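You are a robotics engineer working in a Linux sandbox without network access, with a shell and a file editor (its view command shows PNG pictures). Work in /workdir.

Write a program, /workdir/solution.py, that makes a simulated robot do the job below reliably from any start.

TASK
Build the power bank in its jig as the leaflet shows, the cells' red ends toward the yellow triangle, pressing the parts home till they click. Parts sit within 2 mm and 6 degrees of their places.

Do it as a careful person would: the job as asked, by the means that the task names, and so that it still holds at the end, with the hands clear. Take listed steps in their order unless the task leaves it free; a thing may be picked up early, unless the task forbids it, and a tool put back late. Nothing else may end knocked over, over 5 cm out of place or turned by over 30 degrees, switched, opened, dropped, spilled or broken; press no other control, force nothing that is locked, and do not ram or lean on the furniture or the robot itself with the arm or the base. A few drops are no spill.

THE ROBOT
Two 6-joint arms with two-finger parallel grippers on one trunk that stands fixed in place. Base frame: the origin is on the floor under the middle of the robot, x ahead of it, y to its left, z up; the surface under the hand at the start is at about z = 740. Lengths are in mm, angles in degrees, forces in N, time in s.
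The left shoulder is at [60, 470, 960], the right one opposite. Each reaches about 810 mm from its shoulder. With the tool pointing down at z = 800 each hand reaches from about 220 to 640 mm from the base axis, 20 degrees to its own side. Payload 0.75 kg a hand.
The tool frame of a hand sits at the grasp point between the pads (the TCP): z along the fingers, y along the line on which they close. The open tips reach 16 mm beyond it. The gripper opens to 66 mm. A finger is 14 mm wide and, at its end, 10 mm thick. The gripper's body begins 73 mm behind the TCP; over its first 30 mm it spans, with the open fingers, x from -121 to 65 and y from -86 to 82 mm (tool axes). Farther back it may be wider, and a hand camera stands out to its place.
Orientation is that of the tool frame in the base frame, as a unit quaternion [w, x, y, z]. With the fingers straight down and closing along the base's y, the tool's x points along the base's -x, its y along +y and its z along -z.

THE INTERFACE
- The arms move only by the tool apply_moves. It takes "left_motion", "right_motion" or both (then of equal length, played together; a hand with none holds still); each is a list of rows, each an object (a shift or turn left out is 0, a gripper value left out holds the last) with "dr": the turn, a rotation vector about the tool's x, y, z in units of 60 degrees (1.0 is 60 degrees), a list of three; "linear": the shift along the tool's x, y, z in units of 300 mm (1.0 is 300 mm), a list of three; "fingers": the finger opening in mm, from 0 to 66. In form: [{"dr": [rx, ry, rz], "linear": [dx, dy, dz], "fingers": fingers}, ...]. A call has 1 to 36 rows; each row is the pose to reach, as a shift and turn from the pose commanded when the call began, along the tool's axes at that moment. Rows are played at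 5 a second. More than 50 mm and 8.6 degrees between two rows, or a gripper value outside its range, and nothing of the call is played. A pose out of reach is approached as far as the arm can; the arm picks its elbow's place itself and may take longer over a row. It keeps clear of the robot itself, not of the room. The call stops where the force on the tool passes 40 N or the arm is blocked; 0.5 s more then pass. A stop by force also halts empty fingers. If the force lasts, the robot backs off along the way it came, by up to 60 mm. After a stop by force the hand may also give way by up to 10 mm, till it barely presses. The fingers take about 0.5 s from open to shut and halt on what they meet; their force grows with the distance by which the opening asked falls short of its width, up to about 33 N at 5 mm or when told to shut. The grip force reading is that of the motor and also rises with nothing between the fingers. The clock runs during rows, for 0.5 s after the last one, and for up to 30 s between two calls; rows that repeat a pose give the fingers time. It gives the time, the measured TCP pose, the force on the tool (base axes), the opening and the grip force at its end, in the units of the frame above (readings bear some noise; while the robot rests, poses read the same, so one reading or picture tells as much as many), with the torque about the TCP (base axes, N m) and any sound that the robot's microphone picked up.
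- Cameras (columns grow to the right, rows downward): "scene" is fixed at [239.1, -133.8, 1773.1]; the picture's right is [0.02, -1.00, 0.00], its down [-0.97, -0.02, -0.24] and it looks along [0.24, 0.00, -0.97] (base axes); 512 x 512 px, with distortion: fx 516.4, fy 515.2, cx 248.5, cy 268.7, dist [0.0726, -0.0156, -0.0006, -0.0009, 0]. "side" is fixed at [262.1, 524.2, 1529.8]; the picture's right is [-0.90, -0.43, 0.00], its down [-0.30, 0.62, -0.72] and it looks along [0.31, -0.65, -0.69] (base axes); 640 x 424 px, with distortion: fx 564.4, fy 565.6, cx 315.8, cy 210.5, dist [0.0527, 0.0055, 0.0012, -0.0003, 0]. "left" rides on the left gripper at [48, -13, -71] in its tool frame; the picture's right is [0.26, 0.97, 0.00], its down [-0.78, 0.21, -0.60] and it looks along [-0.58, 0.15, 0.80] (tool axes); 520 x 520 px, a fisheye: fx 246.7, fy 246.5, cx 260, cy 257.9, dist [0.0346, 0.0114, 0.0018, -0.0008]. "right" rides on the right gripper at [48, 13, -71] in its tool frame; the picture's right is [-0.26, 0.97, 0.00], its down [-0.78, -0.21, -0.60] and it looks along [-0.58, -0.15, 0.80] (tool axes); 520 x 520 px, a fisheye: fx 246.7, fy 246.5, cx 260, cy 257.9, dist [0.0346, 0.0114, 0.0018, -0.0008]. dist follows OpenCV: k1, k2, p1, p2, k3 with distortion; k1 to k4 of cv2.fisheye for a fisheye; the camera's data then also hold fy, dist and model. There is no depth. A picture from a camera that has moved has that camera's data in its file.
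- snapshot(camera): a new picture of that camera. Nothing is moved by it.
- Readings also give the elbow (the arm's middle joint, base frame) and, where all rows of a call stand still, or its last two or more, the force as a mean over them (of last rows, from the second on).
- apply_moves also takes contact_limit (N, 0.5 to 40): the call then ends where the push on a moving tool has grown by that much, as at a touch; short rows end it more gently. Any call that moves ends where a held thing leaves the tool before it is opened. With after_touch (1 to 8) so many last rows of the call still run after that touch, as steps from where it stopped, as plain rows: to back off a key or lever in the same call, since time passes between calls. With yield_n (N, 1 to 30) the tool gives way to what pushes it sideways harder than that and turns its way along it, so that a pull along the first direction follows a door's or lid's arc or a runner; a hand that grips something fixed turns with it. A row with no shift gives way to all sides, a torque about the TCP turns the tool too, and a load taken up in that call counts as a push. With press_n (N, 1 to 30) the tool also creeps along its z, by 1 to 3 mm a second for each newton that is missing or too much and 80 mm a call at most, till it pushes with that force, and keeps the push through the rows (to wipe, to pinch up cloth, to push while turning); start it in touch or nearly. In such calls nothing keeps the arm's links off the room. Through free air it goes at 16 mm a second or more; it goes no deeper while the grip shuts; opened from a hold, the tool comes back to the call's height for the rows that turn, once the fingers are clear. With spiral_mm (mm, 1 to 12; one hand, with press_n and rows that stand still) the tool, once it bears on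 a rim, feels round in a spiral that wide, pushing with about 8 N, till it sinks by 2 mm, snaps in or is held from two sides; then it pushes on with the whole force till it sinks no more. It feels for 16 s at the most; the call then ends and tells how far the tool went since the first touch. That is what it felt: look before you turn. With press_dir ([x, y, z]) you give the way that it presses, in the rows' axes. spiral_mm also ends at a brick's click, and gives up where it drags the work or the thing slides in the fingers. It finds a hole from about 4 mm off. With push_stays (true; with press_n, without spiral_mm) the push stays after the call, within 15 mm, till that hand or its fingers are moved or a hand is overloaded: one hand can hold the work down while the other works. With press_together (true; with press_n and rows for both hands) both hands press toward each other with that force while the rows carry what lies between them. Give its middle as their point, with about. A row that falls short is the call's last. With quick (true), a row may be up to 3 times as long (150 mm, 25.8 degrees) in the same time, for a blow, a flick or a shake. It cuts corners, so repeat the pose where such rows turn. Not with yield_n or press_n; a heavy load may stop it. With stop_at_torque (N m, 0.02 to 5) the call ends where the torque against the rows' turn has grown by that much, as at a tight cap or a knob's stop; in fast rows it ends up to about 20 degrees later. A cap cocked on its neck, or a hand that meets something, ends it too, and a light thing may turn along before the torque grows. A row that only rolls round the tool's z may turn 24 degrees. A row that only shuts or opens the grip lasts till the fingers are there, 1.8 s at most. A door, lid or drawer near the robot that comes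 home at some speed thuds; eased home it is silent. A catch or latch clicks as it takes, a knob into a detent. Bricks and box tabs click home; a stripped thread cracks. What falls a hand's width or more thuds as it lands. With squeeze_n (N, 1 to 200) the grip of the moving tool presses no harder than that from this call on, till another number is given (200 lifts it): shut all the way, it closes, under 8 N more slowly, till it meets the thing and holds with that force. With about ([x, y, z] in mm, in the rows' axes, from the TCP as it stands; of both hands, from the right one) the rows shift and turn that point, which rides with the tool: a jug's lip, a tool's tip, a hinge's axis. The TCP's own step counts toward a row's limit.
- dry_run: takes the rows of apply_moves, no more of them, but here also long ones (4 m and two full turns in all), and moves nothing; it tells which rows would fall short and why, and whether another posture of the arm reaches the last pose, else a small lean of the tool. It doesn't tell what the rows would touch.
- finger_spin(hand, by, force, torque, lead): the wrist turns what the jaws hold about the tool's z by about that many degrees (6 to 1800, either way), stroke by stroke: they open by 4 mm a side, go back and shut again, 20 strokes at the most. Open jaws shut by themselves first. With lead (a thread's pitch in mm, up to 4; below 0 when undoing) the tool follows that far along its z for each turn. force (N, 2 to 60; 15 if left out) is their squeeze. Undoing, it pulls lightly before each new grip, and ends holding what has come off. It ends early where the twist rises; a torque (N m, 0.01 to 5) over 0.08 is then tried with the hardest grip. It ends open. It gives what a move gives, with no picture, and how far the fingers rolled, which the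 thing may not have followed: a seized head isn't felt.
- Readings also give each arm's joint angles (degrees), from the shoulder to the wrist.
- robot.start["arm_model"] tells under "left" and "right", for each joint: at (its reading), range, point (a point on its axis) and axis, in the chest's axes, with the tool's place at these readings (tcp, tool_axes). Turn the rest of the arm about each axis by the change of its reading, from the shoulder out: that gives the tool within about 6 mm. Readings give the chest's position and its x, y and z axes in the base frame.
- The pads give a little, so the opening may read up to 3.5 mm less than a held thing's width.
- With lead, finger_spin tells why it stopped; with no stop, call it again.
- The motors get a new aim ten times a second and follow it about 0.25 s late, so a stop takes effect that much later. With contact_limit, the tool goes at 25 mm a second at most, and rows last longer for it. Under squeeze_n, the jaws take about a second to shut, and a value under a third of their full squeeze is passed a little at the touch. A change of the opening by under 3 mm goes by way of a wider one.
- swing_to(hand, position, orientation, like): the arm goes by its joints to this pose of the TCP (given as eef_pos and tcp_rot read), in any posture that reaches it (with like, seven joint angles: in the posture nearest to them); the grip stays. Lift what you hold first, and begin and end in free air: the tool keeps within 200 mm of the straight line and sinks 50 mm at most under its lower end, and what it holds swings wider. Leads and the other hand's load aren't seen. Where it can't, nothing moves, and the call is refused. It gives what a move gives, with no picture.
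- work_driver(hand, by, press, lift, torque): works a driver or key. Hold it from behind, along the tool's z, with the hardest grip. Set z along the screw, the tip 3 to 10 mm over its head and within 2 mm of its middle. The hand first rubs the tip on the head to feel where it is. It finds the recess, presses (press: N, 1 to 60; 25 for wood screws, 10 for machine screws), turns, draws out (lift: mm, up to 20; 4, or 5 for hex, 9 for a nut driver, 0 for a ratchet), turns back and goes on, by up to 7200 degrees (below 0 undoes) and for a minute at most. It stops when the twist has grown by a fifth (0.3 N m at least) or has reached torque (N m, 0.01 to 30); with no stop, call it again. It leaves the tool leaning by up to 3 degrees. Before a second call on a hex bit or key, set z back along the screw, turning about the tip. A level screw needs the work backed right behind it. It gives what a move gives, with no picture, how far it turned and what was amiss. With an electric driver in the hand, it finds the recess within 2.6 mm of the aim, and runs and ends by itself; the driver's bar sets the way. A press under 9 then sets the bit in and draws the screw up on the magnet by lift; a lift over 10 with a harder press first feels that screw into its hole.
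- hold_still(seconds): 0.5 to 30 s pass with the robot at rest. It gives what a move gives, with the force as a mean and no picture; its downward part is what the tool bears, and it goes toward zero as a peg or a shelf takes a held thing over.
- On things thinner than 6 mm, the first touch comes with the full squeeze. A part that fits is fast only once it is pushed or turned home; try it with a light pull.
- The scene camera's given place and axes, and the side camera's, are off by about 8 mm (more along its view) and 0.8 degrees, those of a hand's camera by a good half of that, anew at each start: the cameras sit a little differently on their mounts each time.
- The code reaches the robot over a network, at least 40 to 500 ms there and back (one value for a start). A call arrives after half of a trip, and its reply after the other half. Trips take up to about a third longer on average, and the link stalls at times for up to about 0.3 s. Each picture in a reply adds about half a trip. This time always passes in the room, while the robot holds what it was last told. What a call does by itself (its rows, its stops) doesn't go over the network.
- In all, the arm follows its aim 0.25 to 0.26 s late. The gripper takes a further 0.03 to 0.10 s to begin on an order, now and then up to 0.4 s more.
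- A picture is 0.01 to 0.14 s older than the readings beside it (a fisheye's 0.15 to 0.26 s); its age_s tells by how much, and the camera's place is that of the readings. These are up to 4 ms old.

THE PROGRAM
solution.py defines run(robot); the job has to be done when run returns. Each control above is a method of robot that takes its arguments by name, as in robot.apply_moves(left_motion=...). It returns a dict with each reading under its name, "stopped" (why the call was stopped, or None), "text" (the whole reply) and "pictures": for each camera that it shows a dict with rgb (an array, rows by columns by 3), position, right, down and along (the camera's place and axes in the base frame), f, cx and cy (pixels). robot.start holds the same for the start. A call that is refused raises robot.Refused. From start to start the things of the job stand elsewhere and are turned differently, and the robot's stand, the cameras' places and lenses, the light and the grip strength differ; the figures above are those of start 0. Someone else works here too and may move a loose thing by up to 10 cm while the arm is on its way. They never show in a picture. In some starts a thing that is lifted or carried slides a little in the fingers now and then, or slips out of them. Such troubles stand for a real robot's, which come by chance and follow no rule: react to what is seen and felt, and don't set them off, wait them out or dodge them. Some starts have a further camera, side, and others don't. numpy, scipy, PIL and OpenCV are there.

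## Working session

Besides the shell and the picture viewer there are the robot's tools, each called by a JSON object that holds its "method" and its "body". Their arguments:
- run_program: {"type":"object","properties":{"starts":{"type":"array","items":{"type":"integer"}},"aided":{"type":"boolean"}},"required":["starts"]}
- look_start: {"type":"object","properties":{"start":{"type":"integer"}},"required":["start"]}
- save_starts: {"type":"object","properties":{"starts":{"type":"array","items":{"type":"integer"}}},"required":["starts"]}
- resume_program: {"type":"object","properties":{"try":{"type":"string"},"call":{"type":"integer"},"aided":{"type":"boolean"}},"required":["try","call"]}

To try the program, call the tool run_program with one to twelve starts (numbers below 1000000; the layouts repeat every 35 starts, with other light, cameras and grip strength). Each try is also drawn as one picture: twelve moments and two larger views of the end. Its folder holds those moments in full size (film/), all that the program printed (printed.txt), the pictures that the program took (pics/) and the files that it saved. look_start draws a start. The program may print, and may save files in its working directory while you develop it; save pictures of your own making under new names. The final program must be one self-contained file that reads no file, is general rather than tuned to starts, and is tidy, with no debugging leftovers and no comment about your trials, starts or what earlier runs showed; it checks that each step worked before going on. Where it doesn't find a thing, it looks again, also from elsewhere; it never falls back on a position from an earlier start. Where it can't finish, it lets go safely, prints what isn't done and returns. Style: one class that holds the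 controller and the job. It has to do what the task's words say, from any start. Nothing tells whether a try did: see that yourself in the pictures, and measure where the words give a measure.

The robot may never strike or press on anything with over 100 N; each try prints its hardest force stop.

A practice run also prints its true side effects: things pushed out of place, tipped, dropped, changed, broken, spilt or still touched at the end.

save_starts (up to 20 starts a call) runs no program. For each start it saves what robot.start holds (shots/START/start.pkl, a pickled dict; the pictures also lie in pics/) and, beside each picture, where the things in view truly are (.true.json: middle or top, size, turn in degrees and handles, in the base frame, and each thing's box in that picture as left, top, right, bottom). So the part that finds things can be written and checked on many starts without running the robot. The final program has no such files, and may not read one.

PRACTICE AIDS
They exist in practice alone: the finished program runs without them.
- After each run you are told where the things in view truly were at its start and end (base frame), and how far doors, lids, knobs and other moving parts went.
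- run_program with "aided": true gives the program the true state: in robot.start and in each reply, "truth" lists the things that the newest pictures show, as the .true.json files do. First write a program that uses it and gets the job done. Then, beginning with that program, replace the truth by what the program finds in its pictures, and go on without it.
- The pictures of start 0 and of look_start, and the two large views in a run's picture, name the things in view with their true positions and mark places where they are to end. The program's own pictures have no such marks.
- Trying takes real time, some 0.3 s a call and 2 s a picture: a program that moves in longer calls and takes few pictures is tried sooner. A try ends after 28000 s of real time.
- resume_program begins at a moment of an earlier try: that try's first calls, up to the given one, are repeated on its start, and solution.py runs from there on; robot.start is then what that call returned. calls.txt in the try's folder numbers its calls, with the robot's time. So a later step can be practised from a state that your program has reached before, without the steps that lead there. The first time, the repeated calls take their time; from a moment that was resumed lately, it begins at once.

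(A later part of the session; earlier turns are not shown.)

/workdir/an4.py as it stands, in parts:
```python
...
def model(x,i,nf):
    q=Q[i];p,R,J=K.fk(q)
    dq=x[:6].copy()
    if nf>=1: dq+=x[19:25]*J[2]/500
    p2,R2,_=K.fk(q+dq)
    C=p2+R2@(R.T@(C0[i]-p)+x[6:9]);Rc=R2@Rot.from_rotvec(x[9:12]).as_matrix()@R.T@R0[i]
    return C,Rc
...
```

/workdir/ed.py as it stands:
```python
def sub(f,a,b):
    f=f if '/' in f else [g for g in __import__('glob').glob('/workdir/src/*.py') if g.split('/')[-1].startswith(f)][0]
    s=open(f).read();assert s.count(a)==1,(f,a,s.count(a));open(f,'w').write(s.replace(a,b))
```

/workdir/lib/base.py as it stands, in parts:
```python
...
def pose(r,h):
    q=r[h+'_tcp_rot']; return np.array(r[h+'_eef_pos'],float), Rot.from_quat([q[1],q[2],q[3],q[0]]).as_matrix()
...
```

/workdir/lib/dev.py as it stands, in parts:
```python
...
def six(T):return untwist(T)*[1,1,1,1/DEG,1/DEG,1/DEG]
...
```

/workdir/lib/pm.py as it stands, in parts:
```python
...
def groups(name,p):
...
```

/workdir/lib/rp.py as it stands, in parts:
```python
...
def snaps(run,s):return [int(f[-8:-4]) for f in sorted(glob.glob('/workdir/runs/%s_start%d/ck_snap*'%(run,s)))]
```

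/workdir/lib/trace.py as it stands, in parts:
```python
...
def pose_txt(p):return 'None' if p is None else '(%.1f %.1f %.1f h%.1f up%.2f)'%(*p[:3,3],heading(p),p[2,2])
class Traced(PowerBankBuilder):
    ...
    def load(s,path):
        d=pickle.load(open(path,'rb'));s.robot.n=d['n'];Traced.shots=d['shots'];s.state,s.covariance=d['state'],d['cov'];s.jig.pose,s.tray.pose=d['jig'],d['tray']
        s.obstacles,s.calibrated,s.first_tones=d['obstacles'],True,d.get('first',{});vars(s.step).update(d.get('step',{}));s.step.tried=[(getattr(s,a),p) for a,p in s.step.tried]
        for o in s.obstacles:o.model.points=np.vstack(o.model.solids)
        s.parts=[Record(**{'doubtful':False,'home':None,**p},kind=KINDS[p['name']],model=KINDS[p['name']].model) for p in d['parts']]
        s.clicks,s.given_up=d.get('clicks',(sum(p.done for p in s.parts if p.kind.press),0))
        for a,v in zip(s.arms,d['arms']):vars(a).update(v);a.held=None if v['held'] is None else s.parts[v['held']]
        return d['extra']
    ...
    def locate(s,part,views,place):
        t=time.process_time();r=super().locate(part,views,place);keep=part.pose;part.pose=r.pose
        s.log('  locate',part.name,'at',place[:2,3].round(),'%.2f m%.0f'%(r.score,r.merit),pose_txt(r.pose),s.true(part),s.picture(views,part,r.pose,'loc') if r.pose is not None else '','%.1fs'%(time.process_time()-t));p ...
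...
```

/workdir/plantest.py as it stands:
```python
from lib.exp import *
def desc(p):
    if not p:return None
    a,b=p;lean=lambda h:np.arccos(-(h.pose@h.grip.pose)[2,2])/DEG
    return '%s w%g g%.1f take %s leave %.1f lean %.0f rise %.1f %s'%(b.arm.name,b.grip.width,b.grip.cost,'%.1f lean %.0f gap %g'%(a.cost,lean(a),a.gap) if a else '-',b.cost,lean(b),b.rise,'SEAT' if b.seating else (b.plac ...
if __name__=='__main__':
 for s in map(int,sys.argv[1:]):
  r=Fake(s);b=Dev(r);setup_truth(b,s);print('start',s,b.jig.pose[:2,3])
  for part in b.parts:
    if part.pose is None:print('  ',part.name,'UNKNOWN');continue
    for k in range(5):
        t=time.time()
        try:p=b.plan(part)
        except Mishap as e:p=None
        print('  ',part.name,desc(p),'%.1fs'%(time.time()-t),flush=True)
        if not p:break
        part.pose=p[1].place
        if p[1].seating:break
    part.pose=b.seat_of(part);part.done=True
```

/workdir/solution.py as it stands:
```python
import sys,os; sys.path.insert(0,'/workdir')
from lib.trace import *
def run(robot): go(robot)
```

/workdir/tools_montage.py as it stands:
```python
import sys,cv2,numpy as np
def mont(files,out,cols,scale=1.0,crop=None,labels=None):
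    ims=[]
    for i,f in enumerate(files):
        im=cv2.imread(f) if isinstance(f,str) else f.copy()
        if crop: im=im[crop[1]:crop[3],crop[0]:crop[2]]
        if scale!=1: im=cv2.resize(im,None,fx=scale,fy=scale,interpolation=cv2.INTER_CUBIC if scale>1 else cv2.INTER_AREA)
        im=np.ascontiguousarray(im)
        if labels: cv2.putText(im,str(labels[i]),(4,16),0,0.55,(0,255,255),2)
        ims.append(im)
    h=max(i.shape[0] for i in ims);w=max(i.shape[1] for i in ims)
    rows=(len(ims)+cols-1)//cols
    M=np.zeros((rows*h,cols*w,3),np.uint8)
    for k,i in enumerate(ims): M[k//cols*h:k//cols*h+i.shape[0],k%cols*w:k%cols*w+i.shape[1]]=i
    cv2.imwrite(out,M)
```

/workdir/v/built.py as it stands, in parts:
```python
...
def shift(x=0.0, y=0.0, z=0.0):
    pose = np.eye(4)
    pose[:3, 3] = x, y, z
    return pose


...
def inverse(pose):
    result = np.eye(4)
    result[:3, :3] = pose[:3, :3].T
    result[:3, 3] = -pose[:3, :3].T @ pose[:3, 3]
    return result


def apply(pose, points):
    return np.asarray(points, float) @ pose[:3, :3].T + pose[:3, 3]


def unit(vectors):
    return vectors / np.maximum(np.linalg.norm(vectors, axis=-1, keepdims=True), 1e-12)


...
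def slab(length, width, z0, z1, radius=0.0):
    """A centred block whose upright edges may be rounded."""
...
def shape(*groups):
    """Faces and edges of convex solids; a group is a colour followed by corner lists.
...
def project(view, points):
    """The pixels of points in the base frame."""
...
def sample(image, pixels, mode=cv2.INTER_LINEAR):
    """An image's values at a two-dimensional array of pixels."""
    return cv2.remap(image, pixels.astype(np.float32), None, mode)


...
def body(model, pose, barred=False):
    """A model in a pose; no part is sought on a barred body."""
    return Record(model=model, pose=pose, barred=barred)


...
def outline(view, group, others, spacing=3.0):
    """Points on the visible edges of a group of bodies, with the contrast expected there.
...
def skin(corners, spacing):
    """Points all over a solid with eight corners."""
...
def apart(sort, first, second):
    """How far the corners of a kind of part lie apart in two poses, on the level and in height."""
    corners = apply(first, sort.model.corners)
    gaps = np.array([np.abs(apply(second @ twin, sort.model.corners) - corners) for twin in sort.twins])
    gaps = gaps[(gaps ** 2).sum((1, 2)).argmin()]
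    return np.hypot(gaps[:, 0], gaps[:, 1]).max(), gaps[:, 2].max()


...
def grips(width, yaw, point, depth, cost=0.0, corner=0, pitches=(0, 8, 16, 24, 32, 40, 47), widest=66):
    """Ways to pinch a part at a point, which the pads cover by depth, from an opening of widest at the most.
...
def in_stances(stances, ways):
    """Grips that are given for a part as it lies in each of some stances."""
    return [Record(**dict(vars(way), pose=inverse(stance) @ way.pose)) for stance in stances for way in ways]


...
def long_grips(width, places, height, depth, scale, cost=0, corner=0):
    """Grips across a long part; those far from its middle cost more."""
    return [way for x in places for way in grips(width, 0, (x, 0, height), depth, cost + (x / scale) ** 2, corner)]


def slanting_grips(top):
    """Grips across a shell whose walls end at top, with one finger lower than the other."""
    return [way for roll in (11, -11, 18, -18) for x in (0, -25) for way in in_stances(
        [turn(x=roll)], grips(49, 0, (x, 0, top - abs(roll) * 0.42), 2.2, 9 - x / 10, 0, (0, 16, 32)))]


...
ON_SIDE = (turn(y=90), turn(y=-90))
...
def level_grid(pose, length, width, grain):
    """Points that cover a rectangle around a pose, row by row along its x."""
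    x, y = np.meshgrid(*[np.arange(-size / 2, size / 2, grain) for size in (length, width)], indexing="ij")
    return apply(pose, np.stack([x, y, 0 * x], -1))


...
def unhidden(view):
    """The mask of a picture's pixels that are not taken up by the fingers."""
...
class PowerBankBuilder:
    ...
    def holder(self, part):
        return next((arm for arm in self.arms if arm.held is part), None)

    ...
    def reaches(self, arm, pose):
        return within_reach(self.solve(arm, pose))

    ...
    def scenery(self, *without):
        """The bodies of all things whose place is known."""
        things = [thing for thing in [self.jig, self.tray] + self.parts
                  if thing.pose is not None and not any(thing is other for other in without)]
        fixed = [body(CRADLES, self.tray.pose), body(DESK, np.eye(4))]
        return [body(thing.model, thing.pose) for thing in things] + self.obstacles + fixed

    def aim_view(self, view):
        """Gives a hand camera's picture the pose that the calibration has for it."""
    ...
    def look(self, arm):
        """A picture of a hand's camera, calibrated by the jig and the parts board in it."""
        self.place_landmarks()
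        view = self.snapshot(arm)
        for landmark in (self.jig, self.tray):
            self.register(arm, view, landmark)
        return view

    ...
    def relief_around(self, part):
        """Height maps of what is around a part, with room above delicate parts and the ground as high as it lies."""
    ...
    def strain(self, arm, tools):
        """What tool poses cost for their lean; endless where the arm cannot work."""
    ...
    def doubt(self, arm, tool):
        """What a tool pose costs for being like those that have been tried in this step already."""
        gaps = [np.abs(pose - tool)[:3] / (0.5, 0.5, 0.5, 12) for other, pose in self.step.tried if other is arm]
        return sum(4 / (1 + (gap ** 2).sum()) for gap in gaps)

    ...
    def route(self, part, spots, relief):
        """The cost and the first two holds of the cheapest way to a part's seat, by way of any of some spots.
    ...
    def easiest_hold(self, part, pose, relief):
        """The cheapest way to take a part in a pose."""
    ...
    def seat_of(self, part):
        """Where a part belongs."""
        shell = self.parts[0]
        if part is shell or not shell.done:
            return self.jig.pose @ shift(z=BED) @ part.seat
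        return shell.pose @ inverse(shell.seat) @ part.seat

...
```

View /workdir/v/b.png

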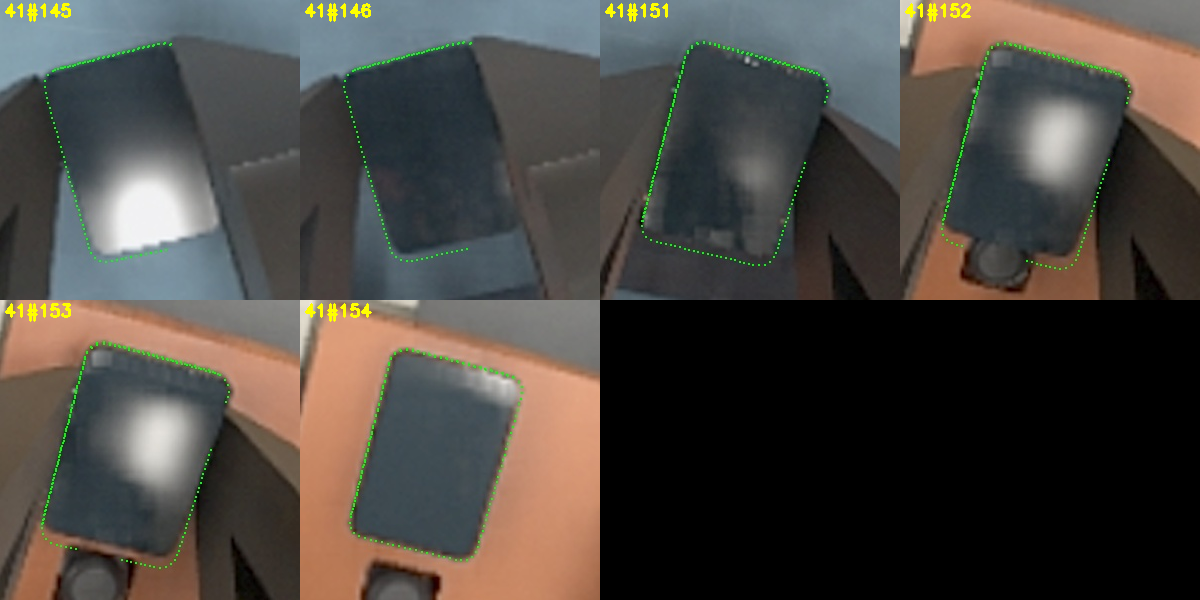

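```bash
cd /workdir; for s in 37 40 41 42 46 53 61 66; do tail -22 runs/040_start$s/log.txt | grep -E 'release|refit window' | tail -2 | sed -E 's/ up1.00//g; s/ +/ /g' | cut -c1-130; tail -12 runs/040_start$s/log.txt | grep push | tail -1;  done
```

```text
 589 1726 release (298.5 56.7 785.6 h-0.5) seat (298.2 55.5 783.8 h-0.6) gap 16.2 [ -4.5 -11.1 3.1]
 593 1732 refit window 0.99 89 [-0.01 0. -0.49 0.19 0.12 0.14] (297.9 55.1 783.6 h-0.4) #112
 742 1923 release (299.8 208.2 784.6 h0.5) seat (299.8 207.8 784.1 h0.1) gap 16.0 [ 3.2 -2.5 5.1]
 746 1929 refit window 1.00 73 [ 0.15 0.07 -0.58 -0.42 0.13 -0.06] (300.0 207.9 784.4 h0.1) #158
 750  1941   push left 3.3333333333333335 [-0.83  0.53 -0.39] [ 3.2 -4.5  8.9]
 752 1842 release (290.2 212.3 785.6 h0.6) seat (291.1 212.4 783.8 h0.7) gap 16.3 [-2.5 2.3 5.4]
 756 1847 refit window 1.00 90 [-0.81 1.49 -0.66 -0.11 0.12 0.67] (290.6 213.8 784.6 h1.4) #154
 763  1864   push left 10.0 [-0.24 -0.06 -1.18] [ 3.3 -3.7 15.9]
 679 1769 release (292.5 107.5 784.2 h0.3) seat (291.8 108.5 783.6 h0.2) gap 16.1 [ 2.1 -2.2 5.3]
 683 1775 refit window 0.99 75 [ 0.26 0.17 -1.14 -0.25 0.08 0.13] (292.0 108.4 783.9 h0.3) #130
 688  1791   push left 3.3333333333333335 [-0.01  0.41 -1.  ] [ 3.2 -2.6  7.8]
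 725 1788 release (295.9 205.9 783.7 h0.3) seat (296.0 205.7 783.3 h0.3) gap 16.3 [ 0.4 -1.7 5.5]
 729 1793 refit window 1.00 90 [-0.01 -0.19 -0.67 0.37 -0. -0.36] (295.9 205.8 783.7 h-0.1) #145
 605 1576 release (339.4 51.7 786.6 h-0.4) seat (339.8 51.1 784.2 h-0.5) gap 16.4 [-2.9 -6.1 4.1]
 609 1581 refit window 1.00 95 [ 0.04 -0.17 -0.23 0.39 -0.08 -0.04] (340.0 50.7 785.0 h-0.3) #124
 614  1595   push right 3.3333333333333335 [-0.63 -0.71 -1.84] [-1.3 -3.1  7.4]
 711 1874 release (294.3 208.9 783.1 h0.4) seat (293.4 208.8 783.4 h0.3) gap 16.2 [-0.3 1.9 3.5]
 715 1880 refit window 0.98 83 [-0.15 0.06 -0.79 -0.06 -0.05 1.34] (293.1 208.8 783.5 h1.6) #146
 719  1893   push left 3.3333333333333335 [ 0.07  0.21 -0.89] [-1.2  0.8  5.6]
 705 1922 release (288.0 108.2 784.0 h0.6) seat (288.0 108.3 783.8 h0.7) gap 16.0 [ 0.1 -1.8 6.6]
 709 1928 refit window 0.99 91 [ 0.14 0.05 -1. -0.43 -0.04 0.02] (287.8 108.5 783.6 h0.6) #145
```

```bash
cd /workdir; ./py - <<'EOF'
import cv2
im=cv2.imread('runs/040_start41/film.png');print(im.shape)
a=cv2.imread('runs/040_start41/film/11_1875s.png');b=cv2.imread('runs/040_start37/film/'+sorted(__import__('os').listdir('runs/040_start37/film'))[-1]);print(a.shape)
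cv2.imwrite('v/b.png',cv2.resize(im[600:1000,120:520][150:330,0:180],None,fx=4,fy=4,interpolation=cv2.INTER_CUBIC))
EOF
```

```text
(1000, 1280, 3)
(400, 640, 3)
```

```bash
cd /workdir; cat > t43.py <<'EOF'
import glob,re,sys
name,idx=sys.argv[1],int(sys.argv[2])
for f in sorted(glob.glob('runs/03[5-9]_start*/log.txt')+glob.glob('runs/04*_start*/log.txt')):
    L=open(f).read().split('\n');on=False
    for i,l in enumerate(L):
        if ' STEP ' in l:on=' STEP %d '%idx in l
        m=re.search(r'release \((\S+) (\S+) (\S+) .*seat \((\S+) (\S+) (\S+) .*gap (\S+) (.*)',l)
        if on and m:
            v=[float(x) for x in m.groups()[:6]];d=[v[k]-v[k+3] for k in range(3)]
            if abs(d[0])+abs(d[1])>10:continue
            slid=any('SLID' in k for k in L[i-8:i]);rise=[re.search(r'rise (\S+)',k)[1] for k in L[:i] if ' plan ' in k and 'rise' in k][-1]
            nxt=[k for k in L[i+1:i+14] if 'DONE' in k or 'RECOVER' in k]
            print(f[5:16],'%5.1f %5.1f %5.1f'%tuple(d),'rise',rise,'SLID'*slid,m[8].replace('  ',' '),(nxt[0][11:45] if nxt else '?'))
EOF
./py t43.py button 7 | awk '{print}' | sort -k4 -n | tail -32
```

```text
035_start4/   0.7   0.3  -0.9 rise 0.0  [-1.3 -2.4 4.2] DONE button TRUE(396 38 777 h175 t
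035_start24   0.0   0.4  -0.3 rise 0.0  [-0.7 0.8 5.3] DONE button TRUE(295 138 777 h20 t
038_start10  -0.6  -0.4   0.2 rise 0.5  [-0.7 -2.9 4. ] DONE button TRUE(295 88 777 h-33 t
039_start16  -0.2  -0.4   0.2 rise 0.5  [-2.2 1.7 6.2] DONE button TRUE(296 188 777 h12 t
038_start9/   0.5  -0.3   0.5 rise 0.0 SLID [-5.9 5.2 5.8] DONE button TRUE(296 188 777 h45 t
040_start41   0.0   0.5   0.5 rise 0.5  [-3.3 1.4 7.5] DONE button  clicks 7
038_start11  -0.2   0.7   0.6 rise 0.5  [-1.5 2.5 6.1] DONE button TRUE(296 188 777 h-177
039_start20   0.6  -0.2   0.6 rise 1.3  [ 0.4 -0.8 4.7] DONE button TRUE(295 189 777 h-45 
040_start42   0.7   0.3   0.6 rise 0.5  [ 4. 12.9 6.6] DONE button  clicks 7
039_start32   0.9  -0.8   0.7 rise 0.0 SLID [-6.3 4.3 5.3] DONE button TRUE(296 188 777 h-108
039_start34  -0.2  -0.2   0.7 rise 0.1  [-4.4 -7.7 6.1] DONE button TRUE(345 38 777 h146 t
040_start53  -0.2   0.1   0.7 rise 0.5  [ -7. -13.6  3. ] DONE button  clicks 7
040_start66   0.0  -0.2   0.7 rise 0.1  [1.4 0.9 5.6] DONE button  clicks 7
038_start12   0.2  -0.1   0.8 rise 0.4  [0.8 0.5 5.9] DONE button TRUE(296 188 777 h-75 
038_start13   0.6  -0.2   0.8 rise 0.0 SLID [-1.3 1.9 5.5] DONE button TRUE(296 38 778 h-173 
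038_start26   0.4   0.3   0.8 rise 1.4  [-3.2 2.8 6.1] DONE button TRUE(295 188 777 h-172
040_start48   0.1   0.1   0.8 rise 0.0 SLID [-9.2 11.7 4.3] DONE button  clicks 7
039_start14  -0.4  -1.3   0.9 rise 0.0 SLID [ 3.1 -2.  6. ] DONE button TRUE(296 188 777 h-153
039_start22   0.7   0.0   0.9 rise 0.5  [-8.  8.8 4.9] DONE button TRUE(296 188 777 h-140
040_start40   0.1   0.3   0.9 rise 0.5  [-0.8 0.8 6.1] DONE button  clicks 7
040_start61  -0.4  -0.1   0.9 rise 1.3  [-7.3 9.1 5.1] DONE button  clicks 7
039_start30  -0.4   0.3   1.2 rise 0.5  [-1.6 -5.6 5.9] DONE button TRUE(296 38 777 h-119 
038_start6/  -0.5  -0.1   1.4 rise 0.5  [-3.  3.2 7.2] DONE button TRUE(296 188 777 h-156
038_start8/   0.3  -0.1   1.6 rise 0.1  [-6.2 9.1 4.7] DONE button TRUE(296 188 777 h71 t
039_start28   1.1   0.8   1.6 rise 0.5  [13.3 22.8 -1. ] DONE button TRUE(345 38 777 h98 t0
040_start37  -0.3   0.3   1.7 rise 0.5  [1.6 1.2 4.2] DONE button  clicks 7
038_start18   0.6   0.5   1.8 rise 0.5  [ -5.6 -11.  4.8] DONE button TRUE(345 38 777 h-37 t
039_start29  -0.1   1.0   1.8 rise 0.5  [ -9.4 -18.2  2.4] DONE button TRUE(295 38 777 h-117 
040_start46   0.6  -1.1   1.9 rise 0.5  [ 0.8 -1.9 9. ] DONE button  clicks 7
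038_start17   0.1   0.0   2.1 rise 0.5  [2.1 0.8 4.7] DONE button TRUE(346 -12 777 h-8 t
040_start54  -0.4  -1.2   2.1 rise 0.0 SLID [-0.8 2.9 7.4] RECOVER the button is not where it
038_start7/   0.8   1.1   2.4 rise 0.4  [ -6.9 -16.2  3.9] DONE button TRUE(295 88 777 h144 t
```

```bash
cd /workdir; cp -r src src_old7; cat ed.py; ./py - <<'EOF'
from ed import sub
sub('c_','''    stands = [slab(length, width, 5, 13) + (x, y, 0) for x, y, length, width in (
        (-52, 108, 150, 30), (-52, 28, 150, 30), (100, 108, 12, 24), (100, 50, 7, 12), (100, -40, 9, 14))]
    return shape((SLATE, *rails, *stands))''','''    stands = [slab(length, width, 5, STAND) + (x, y, 0) for x, y, length, width in (
        (-52, 108, 141, 28), (-47, 28, 111, 28), (100, 108, 12, 24), (100, 50, 7, 12), (100, -40, 9, 14))]
    return shape((SLATE, *rails, *stands, slab(111, 28, STAND, STAND + 8.8) + (-47, 28, 0)))''')
sub('c_','''SILVER, SKY, PAPER = (175, 175, 178), (140, 170, 190), (195, 190, 178)
''','''SILVER, SKY, PAPER = (175, 175, 178), (140, 170, 190), (195, 190, 178)
STAND = 13.0
''')
sub('f_','CRADLES.high[2] - KINDS','STAND - KINDS')
sub('f_','''WEDGE = np.where(''','''def surface(model, spacing):
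    """Points all over a part, taken as a block; the upper shell is hollow."""
    return np.vstack([skin(solid, spacing) for solid in (model.solids if model is UPPER_SHELL else [model.corners])])


WEDGE = np.where(''')
sub('f_','''    points = apply(pose, skin(model.corners, 3))
    points = points[points[:, 2] < points[:, 2].min() + 1]
''','''    points = apply(pose, surface(model, 3))
    points = points[points[:, 2] < points[:, 2].min() + (10 if model is UPPER_SHELL else 1)]
''')
sub('j_','foot, spots = skin(model.corners, 2.5), []','foot, spots = surface(model, 2.5), []')
sub('k_','apply(pose, skin(part.model.corners, 2)))[0]) @ pose','apply(pose, surface(part.model, 2)))[0]) @ pose')
sub('f_','''+ slanting_grips(5.4) + long_grips(47.8, (0, 60), 4.9, 1.1, 25, 10))''','''+ slanting_grips(5.4) + long_grips(47.8, (0, 60), 4.9, 1.1, 25, 10)
                     + long_grips(47.8, (-66, -78, 76), 2.5, 2, 25, 4))''')
sub('f_','''                + in_stances(ON_SIDE[:1], grips(9, 0, (0, 0, 0), 2, 1, 1) + grips(15, 90, (0, 0, 0.5), 2, 1, 1)))''',
'''                + in_stances(ON_SIDE[:1], long_grips(9, (0, 5, -5), 0, 2, 2.2, 1, 1) + grips(15, 90, (0, 0, 0.5), 2, 1, 1)))''')
sub('f_','''def lies_level(pose):''','''def intrusion(model, pose, bodies):
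    """How deep the middle of any solid of a model lies in other bodies."""
    middles, depths = apply(pose, [solid.mean(0) for solid in model.solids]), [0.0]
    for thing in bodies:
        heights = thing.model.planes[:, :3] @ apply(inverse(thing.pose), middles).T + thing.model.planes[:, 3:]
        depths.append(-np.maximum.reduceat(heights, thing.model.starts).min())
    return max(depths)


def lies_level(pose):''')
EOF
grep -n 'CRADLES' src/*.py | cut -c1-140; sed -n 92,150p src/g_search.py; sed -n 70,140p lib/trace.py | cut -c1-200
```

```text
def sub(f,a,b):
    f=f if '/' in f else [g for g in __import__('glob').glob('/workdir/src/*.py') if g.split('/')[-1].startswith(f)][0]
    s=open(f).read();assert s.count(a)==1,(f,a,s.count(a));open(f,'w').write(s.replace(a,b))
src/c_models.py:70:CRADLES = cradles_shape()
src/i_sight.py:7:        fixed = [body(CRADLES, self.tray.pose), body(DESK, np.eye(4))]
    share = (change * toward).sum(-1) / size ** 2
    aside = np.linalg.norm(change - share[..., None] * toward, axis=-1) / size
    return np.clip(np.minimum(share, 1.1) - 0.8 * aside, 0, 1) * plan.visible


def regions(mask, closing, area):
    """The convex outlines of the large regions of a mask."""
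    mask = cv2.morphologyEx(mask.astype(np.uint8), cv2.MORPH_OPEN, np.ones((3, 3), np.uint8))
    mask = cv2.morphologyEx(mask, cv2.MORPH_CLOSE, np.ones((closing, closing), np.uint8))
    contours = cv2.findContours(mask, cv2.RETR_EXTERNAL, cv2.CHAIN_APPROX_SIMPLE)[0]
    return [cv2.convexHull(contour) for contour in contours if cv2.contourArea(contour) > area]


def prism(corners, bottom, top):
    return np.array([(x, y, z) for x, y in corners for z in (bottom, top)])


def obstacles_in(plan):
    """The board of another job with its load, and the leaflets, which lean back from their front edges."""
    def corners_of(contour):
        return plan.grid[tuple(cv2.approxPolyDP(contour, 2, True)[:, 0, ::-1].T)][:, :2]

    found, board = [], np.zeros(plan.ground.shape, np.uint8)
    bare = cv2.erode(plan.ground.astype(np.uint8), np.ones((7, 7), np.uint8)) > 0
    blue = regions((evidence(plan, BLUE) > 0.6) & (plan.seen[..., 2] > 1.15 * plan.seen[..., 0]) & bare, 9, 1200)
    if blue:
        rim = cv2.boxPoints(cv2.minAreaRect(np.vstack(blue)))
        cv2.fillConvexPoly(board, rim.astype(np.int32), 1)
        for size, height in ((1, 5), (13, 25)):
            for outer in regions(cv2.erode(board, np.ones((size, size), np.uint8)), 1, 100):
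                found.append(body(shape((BLUE, prism(corners_of(outer), TABLE, TABLE + height))), np.eye(4), True))
    for contour in regions((evidence(plan, PAPER) > 0.4) & (board == 0) & bare, 5, 1200):
        corners = corners_of(contour)
        sides = np.roll(corners, -1, 0) - corners
        backs = unit(np.stack([-sides[:, 1], sides[:, 0]], 1))
        backs *= np.sign(((corners.mean(0) - corners) * backs).sum(1))[:, None]
        front = (np.linalg.norm(sides, axis=1) * backs[:, 0] ** 3).argmax()
        edge = np.array([corners[front], corners[front] + sides[front]])
        solid = np.vstack([prism(edge, TABLE, TABLE + 2), prism(edge + 175 * backs[front], TABLE, TABLE + 245)])
        found.append(body(shape((PAPER, solid)), np.eye(4), True))
    return found


def candidates(plan, sort, count):
    """The likeliest places of a kind of part in a plan view, each turned along its longest side."""
    grain = np.linalg.norm(plan.grid[1, 0] - plan.grid[0, 0])
    bare = cv2.erode(plan.ground.astype(np.float32), np.ones((3, 3)))
    signs = evidence(plan, sort.colour) * plan.novelty * (0.5 + 0.5 * bare)
    length, width = np.sort(sort.model.high[:2] - sort.model.low[:2])[::-1] / grain
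    reach = int(length / 2 + 9 / grain)
    x, y = np.indices((2 * reach + 1,) * 2) - reach
    scores = []
    for yaw in np.arange(0, 180, 10) * DEG:
        along, across = np.abs(x * np.cos(yaw) + y * np.sin(yaw)), np.abs(y * np.cos(yaw) - x * np.sin(yaw))
        beyond = np.maximum(along - length / 2, across - width / 2) * grain
        inside, around = beyond < 0, (beyond > 2) & (beyond < 8)
        scores.append(cv2.filter2D(signs, -1, inside / inside.sum() - around / around.sum()))
    yaws = 10 * np.argmax(scores, 0) - 90 * (sort.model.high[1] > sort.model.high[0])
    scores, found = np.max(scores, 0), []
        s.log('  held','(%.2f)'%max(g.score for g in D.ALL),'%.2f %d'%(f.score,f.count),'gap %.1f'%arm.gap,six(inverse(c)@part.in_hand@inverse(before)@c),'SLID'*int(r),pose_txt(part.pose),s.true(part)
    def refit_assembly(s,view,point):
        a=s.seat_of(s.parts[0]),s.parts[0].pose;super().refit_assembly(view,point);f=D.LAST
        s.log('  asm','%.2f %d'%(f.score,f.count),'jig',six(inverse(a[0])@s.seat_of(s.parts[0])),'shell in jig',six(inverse(s.seat_of(s.parts[0]))@s.parts[0].pose)[[0,1,5]] if s.parts[0].done else '')
    def settle(s,arm,pose,point,*a,**k):
        n=s.robot.n;r=super().settle(arm,pose,point,*a,**k);s.log('  settle',s.robot.n-n,s.miss(arm,pose,point));return r
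    def plan(s,part):
        t=time.process_time();r=super().plan(part);s.log(' plan',part.name,desc(r),'%.1fs'%(time.process_time()-t));return r
    def push(s,arm,pose,point,force):super().push(arm,pose,point,force);s.log('  push',arm.name,force,s.miss(arm,pose,point),arm.force)
    def wiggle(s,arm,pose,point,*a):
        m=s.miss(arm,pose,point);super().wiggle(arm,pose,point,*a);s.log('  wiggle',m,'->',s.miss(arm,pose,point),arm.force)
    def ground_error(s,arm,tool):n=s.robot.n;r=super().ground_error(arm,tool);s.log('  ground %.2f calls %d'%(r,s.robot.n-n));return r
    def mend(s):
        k=s.loose
        if k>0:s.log('MEND',k)
        super().mend()
        if k>0:s.log('MENDED given_up',s.given_up)
    def lift_a_little(s,part):s.log(' lift',part.name);super().lift_a_little(part)
    def press(s,part):r=super().press(part);s.log(' pressed',part.name,'%.1f'%r,'clicked'*int(s.clicked),s.true(part));return r
    def turn_over(s,part):super().turn_over(part);s.log(' turn_over')
    def release(s,arm,gap):
        if arm.held:s.log('  release',pose_txt(s.hand(arm)@arm.held.in_hand),'seat',pose_txt(s.seat_of(arm.held)),'gap %.1f'%arm.gap,arm.force)
        super().release(arm,gap)
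    def roll_free(s,part):r=super().roll_free(part);s.log(' roll_free',r);return r
    def turning_hold(s,part):r=super().turning_hold(part);s.log(' turning',r.cost,r.grip.width);return r
    def put_aside(s,arm):s.log(' put_aside');super().put_aside(arm)
    def recover(s):
        e=sys.exc_info()[1];s.log('RECOVER',e);super().recover()
    def build_in(s,part):
        if part.done:return
        i=[q is part for q in s.parts].index(True);s.save('step%02d'%i);s.log('STEP',i,part.name,'cpu %.0f mem %d'%(time.process_time(),resource.getrusage(0).ru_maxrss/1024))
        super().build_in(part);s.log('DONE',part.name,s.true(part),'clicks',s.clicks)
def go(robot,cls=Traced,resume=None):
    robot=Quiet(robot);b=cls(robot)
    if resume:
        b.load(resume);b.note(robot.start)
        b.prepare=lambda:[b.synchronise(a) for a in b.arms]
        if 'step' in resume:
            ts=b.take_stock
            def once():b.take_stock=ts
            b.take_stock=once
    try:b.run()
    except Exception:traceback.print_exc(file=LOG);print('CRASH',traceback.format_exc()[-400:])
    b.log('END cpu %.0f'%time.process_time())
```

```bash
cd /workdir; ./build.sh; cat build.sh; cat > t44.py <<'EOF'
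from lib.rp import *
from tools_montage import mont
ims=[]
for s,n in ((41,703),(41,707),(41,690),(41,731)):
    n=min(snaps('040',s),key=lambda k:abs(k-n))
    b,arm,v=ck('040',s,n)
    e=outline(v,[body(CRADLES,b.tray.pose)],[body(TRAY,b.tray.pose),body(DESK,np.eye(4))],2)
    im=cv2.resize(v.rgb[...,::-1],None,fx=2,fy=2,interpolation=cv2.INTER_CUBIC)
    for p in project(v,e.points):cv2.circle(im,tuple(int(round(2*c+.5)) for c in p),0,(0,255,0))
    ims.append(im[100:700,120:920])
cv2.imwrite('v/b.png',np.vstack([np.hstack(ims[:2]),np.hstack(ims[2:])]))
EOF
./py t44.py
```

```text
#!/bin/bash
cd /workdir; cat src/*.py > solution.py
```

View /workdir/v/b.png

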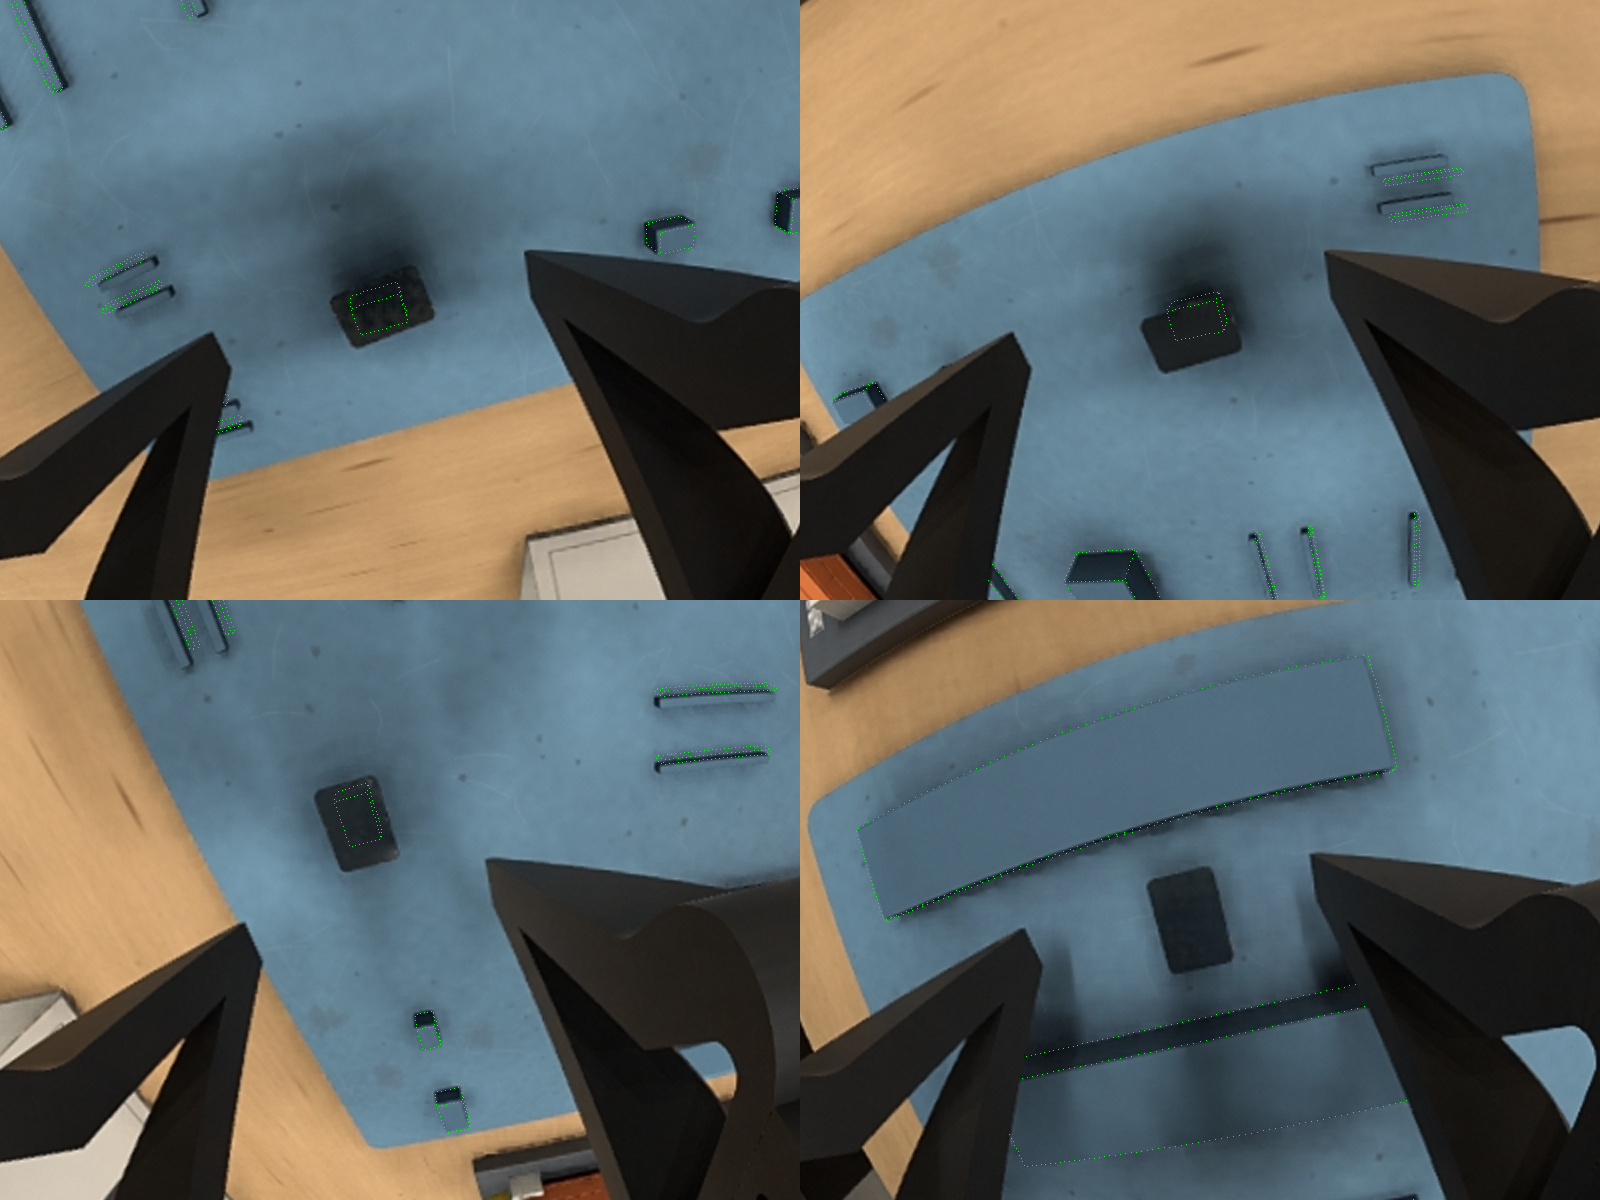

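```bash
cd /workdir; cat > t45.py <<'EOF'
from lib.rp import *
from tools_montage import mont
rails={'p1':(120.5,-107),'p2':(67,-107),'c1':(-8,-48),'c2':(-8,-107.5),'c3':(-106,-48),'c4':(-106,-107.5)}
ims=[];L=[]
for s in (41,37,53):
    N=snaps('040',s);best={k:[] for k in rails}
    for n in N[12:]:
        d=pickle.load(open('runs/040_start%d/ck_snap%04d.pkl'%(s,n),'rb'))
        a=d['arms'][0 if d['extra']['arm']=='left' else 1];cam=np.array(d['extra']['pic']['position']);al=np.array(d['extra']['pic']['along'])
        for k,(x,y) in rails.items():
            p=apply(d['tray'],(x,y,9));r=p-cam
            if unit(r)@al>0.72:best[k].append((np.linalg.norm(r),n))
    for k,(x,y) in rails.items():
        c=[]
        for dist,n in sorted(best[k])[:6]:
            b,arm,v=ck('040',s,n);g=level_grid(b.tray.pose@shift(x,y,9),50,50,0.2);px=project(v,g)
            c.append((sample(unhidden(v),px,cv2.INTER_NEAREST).mean(),-dist,sample(v.rgb,px)))
        im=max(c,key=lambda t:t[0]*400+t[1])[2].astype(np.uint8).copy()
        im=cv2.cvtColor(cv2.createCLAHE(3,(1,1)).apply(cv2.cvtColor(im,cv2.COLOR_RGB2GRAY)),cv2.COLOR_GRAY2BGR)
        for u in range(0,250,25):
            for w in range(0,250,25):cv2.circle(im,(u,w),1+(u==125 and w==125),(0,255,0),-1)
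        ims.append(im);L.append('%d %s'%(s,k))
mont(ims,'v/b.png',6,labels=L)
EOF
./py t45.py
```

```text
(no output)
```

View /workdir/v/b.png

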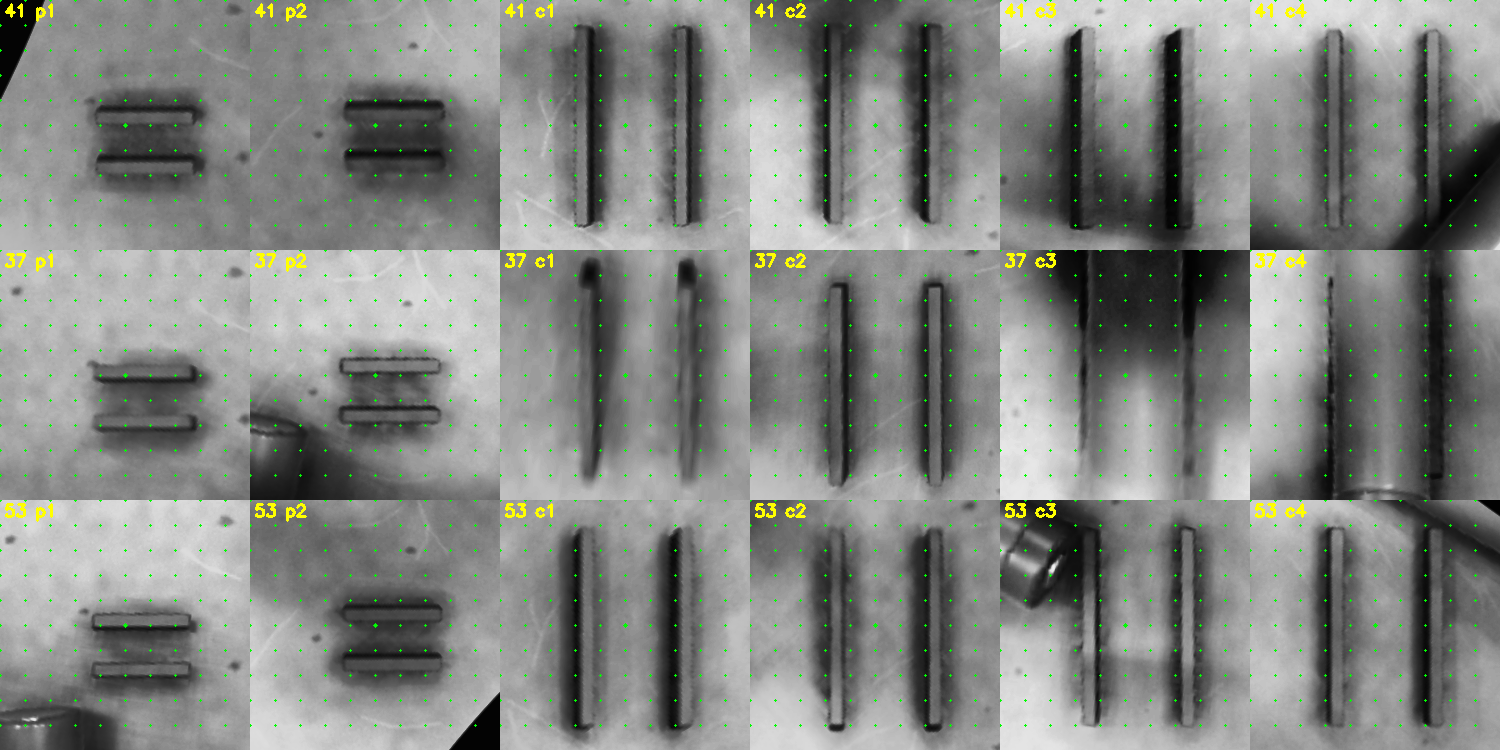

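```bash
cd /workdir; ./py - <<'EOF'
from ed import sub
sub('c_','''    rails = [slab(39, 1.4, 5, 9) + (x, y + side, 0) for x, y, side in product((-8, -106), (-48, -107.5), (-10, 10))]
    rails += [slab(1.4, 20.5, 5, 9) + (x + side, -107, 0) for x, side in product((120.5, 67), (-4.8, 4.8))]
''','''    rails = [slab(39, 2.2, 5, 9) + (x, y + side, 0) for x, y, side in product((-7.5, -105), (-46, -105.5), (-10, 10))]
    rails += [slab(2.2, 19.5, 5, 9) + (x + side, -103.3, 0) for x, side in product((124, 70), (-4.8, 4.8))]
''')
sub('f_','''                + in_stances(ON_SIDE[:1], long_grips(9, (0, 5, -5), 0, 2, 2.2, 1, 1) + grips(15, 90, (0, 0, 0.5), 2, 1, 1)))''',
'''                + in_stances(ON_SIDE[:1], long_grips(9, (0, 5, -5), 0, 2, 2.2, 1, 1)
                             + grips(15, 90, (0, 0, 0.5), 2, 1, 1)))''')
# daring
sub('h_','searches=0, mishaps=0, nudge=0.0)','searches=0, mishaps=0, misses=0, nudge=0.0,\n                  daring=False)')
sub('j_','''        """Height maps of what is around a part, with room above delicate parts and the ground as high as it lies."""
''','''        """Height maps of what is around a part, with room above delicate parts and the ground as high as it lies.

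        A daring step leaves the hand hardly any room.
        """
''')
sub('j_','''points[:, 2].min()))])
        return relief
''','''points[:, 2].min()))])
        return relief[:3] + [relief[0] - 5] if self.step.daring else relief
''')
sub('j_','farther[:, :2, 3] += 7 * unit(','farther[:, :2, 3] += (1 if self.step.daring else 7) * unit(')
sub('j_','self.reaches(arm, shift(z=40) @ tools[chosen])','self.reaches(arm, shift(z=40) @ tools[chosen])')
sub('j_','''        relief = self.relief_around(part)
        best = self.route(part, [], relief)
''','''        relief = self.relief_around(part)
        if not self.holder(part) and np.isinf(self.easiest_hold(part, part.pose, relief).cost):
            return []
        best = self.route(part, [], relief)
''')
# plausibility in locate
sub('i_','''        model, others = part.model, self.scenery(part)
        relief, size''','''        model, others = part.model, self.scenery(part)
        built = [body(thing.model, thing.pose) for thing in [self.jig] + [one for one in self.parts if one.done]]
        relief, size''')
sub('i_','''            merit = (found.score - 0.3) * found.count + bonus if found.count else -np.inf
''','''            merit = (found.score - 0.3) * found.count + bonus if found.count else -np.inf
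            merit -= 10 * max(intrusion(model, found.motion @ pose, built) - 3, 0)
''')
sub('i_','''                cost = 0.15 * self.strain(arm, pose) + rise / 20 + 0.3 * arm.parked + roll / 1000
''','''                cost = 0.15 * self.strain(arm, pose) + rise / 20 + 0.3 * arm.parked + roll / 1000
                cost += self.doubt(arm, pose) / 5
''')
sub('i_','''            views.append(self.look(lookout.arm))
''','''            views.append(self.look(lookout.arm))
            self.step.tried.append((lookout.arm, lookout.pose))
''')
EOF
./build.sh; cat > t46.py <<'EOF'
from lib.rp import *
N=[n for n in snaps('040',60) if 271<n<280];print(N)
b,arm,v1=ck('040',60,N[0]);b,arm,v2=ck('040',60,N[1]);p=b.parts[2]
v1.arm=b.left if v1.arm.name=='left' else b.right
for v in (v1,v2):
    b.aim_view(v)
f=b.locate(p,[v1,v2],p.last_seen);print(f.merit,f.score,TR.pose_txt(f.pose),six(inverse(b.seat_of(p))@f.pose),apart(p.kind,f.pose,b.seat_of(p)))
EOF
./py t46.py; grep -n 'step' lib/trace.py | head -5 | cut -c1-80; cat lib/exp.py | head -30; head -12 lib/dev.py
```

```text
[275, 278]
44.72222883203734 0.49291419989929636 (411.6 212.7 773.9 h-0.6 up1.00) [ 1.95  0.77  3.48 -0.   -0.01 -0.92] (np.float64(2.461601499285859), np.float64(3.488098309033944))
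44:        pickle.dump(dict(clicks=(s.clicks,s.given_up),extra=extra,n=s.robot.n
48:        s.obstacles,s.calibrated,s.first_tones=d['obstacles'],True,d.get('fir
65:        s.log('  refit',part.name,'%.2f %d'%(r,f.count),six(twist(f.step)),po
67:        r=super().is_caught(arm,low);p=arm.held;s.log('  caught' if r else ' 
100:        i=[q is part for q in s.parts].index(True);s.save('step%02d'%i);s.lo
# experiment helpers
from lib.dev import *
import lib.dev as D
from tools_montage import mont
FITS=[]
_fit=D.fit
def spy_fit(views,group,others,handle,sigma,*a,**k):
    f=_fit(views,group,others,handle,sigma,*a,**k);f.views,f.group,f.others=views,group,others;D.LAST=f;return f
D.fit=spy_fit
def setup_truth(b,s):
    T=shot_things(s);used=[];b.parts=[]
    c=np.array([t for t in T if t['name']=='upper shell'][0]['centre'])
    for l,o in((b.jig,[37,187]),(b.tray,[52,-28])):
        b.state[l.slots]=[c[0]+o[0],c[1]+o[1],0];l.pose=b.landmark_pose(l,b.state)
    for name,x,y,z in STEPS:
        t=[t for t in T if t['name']==TRUE_NAME.get(name,name) and not any(t is u for u in used)]
        pose=None
        if t:used.append(t[0]);pose=shift(*t[0]['centre'])@turn(z=t[0]['yaw']+90)@turn(y=t[0]['tilt']*(t[0]['tilt']>45 and name!='cell'))
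        if t and name!='cell' and t[0]['tilt']>45:pose=leaning(KINDS[name].model,shift(*t[0]['centre'])@turn(z=t[0]['yaw']+90)@turn(y=90),relief_of([body(TRAY,b.tray.pose)]))
        b.parts.append(Record(name=name,kind=KINDS[name],model=KINDS[name].model,pose=pose,seat=shift(x,y,z),last_seen=None,done=False,in_hand=None,grip=None))
class Dev(PowerBankBuilder):
    shots=0
    def show(self,tag,span=None,c=None):
        f=D.LAST;G=[body(t.model,f.motion@t.pose) for t in f.group];Dev.shots+=1
        print('  fit#%d %s'%(Dev.shots,tag),six(twist(f.step)),'%.2f %d'%(f.score,f.count))
        try:
            if c is None:cv2.imwrite('f%03d.jpg'%Dev.shots,draw(f.views[-1],G,f.others,n=400))
            else:cv2.imwrite('f%03d.jpg'%Dev.shots,draw(f.views[-1],G,f.others,c,span,n=400))
        except Exception as e:print('draw',e)
    def refit(self,part,*a,**k):
# development harness: builds the namespace from src/, logs calls and views
import glob,pickle,time,sys,os
SRC=''.join(open(f).read() for f in sorted(glob.glob('/workdir/src/*.py')))
exec(compile(SRC,'/workdir/v/built.py','exec'));open('/workdir/v/built.py','w').write(SRC)
np.set_printoptions(precision=2,suppress=True,linewidth=200)
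def six(T):return untwist(T)*[1,1,1,1/DEG,1/DEG,1/DEG]
def draw(view,bodies,others=(),c=None,span=None,n=560,gamma=.65,dots=True):
    e=outline(view,list(bodies),list(others),1.5);px=project(view,e.points)
    if c is None and len(px): x0,y0=np.maximum(px.min(0)-12,0).astype(int);s=int(np.ptp(px,axis=0).max()+24)
    elif c is None: x0=y0=0;s=520
    else: s=span;x0,y0=(project(view,np.array(c,float))-s/2).astype(int)
    k=n/s;im=cv2.warpAffine(np.ascontiguousarray(view.rgb[...,::-1]),np.array([[k,0,-x0*k],[0,k,-y0*k]],float),(n,n),flags=cv2.INTER_CUBIC)
```

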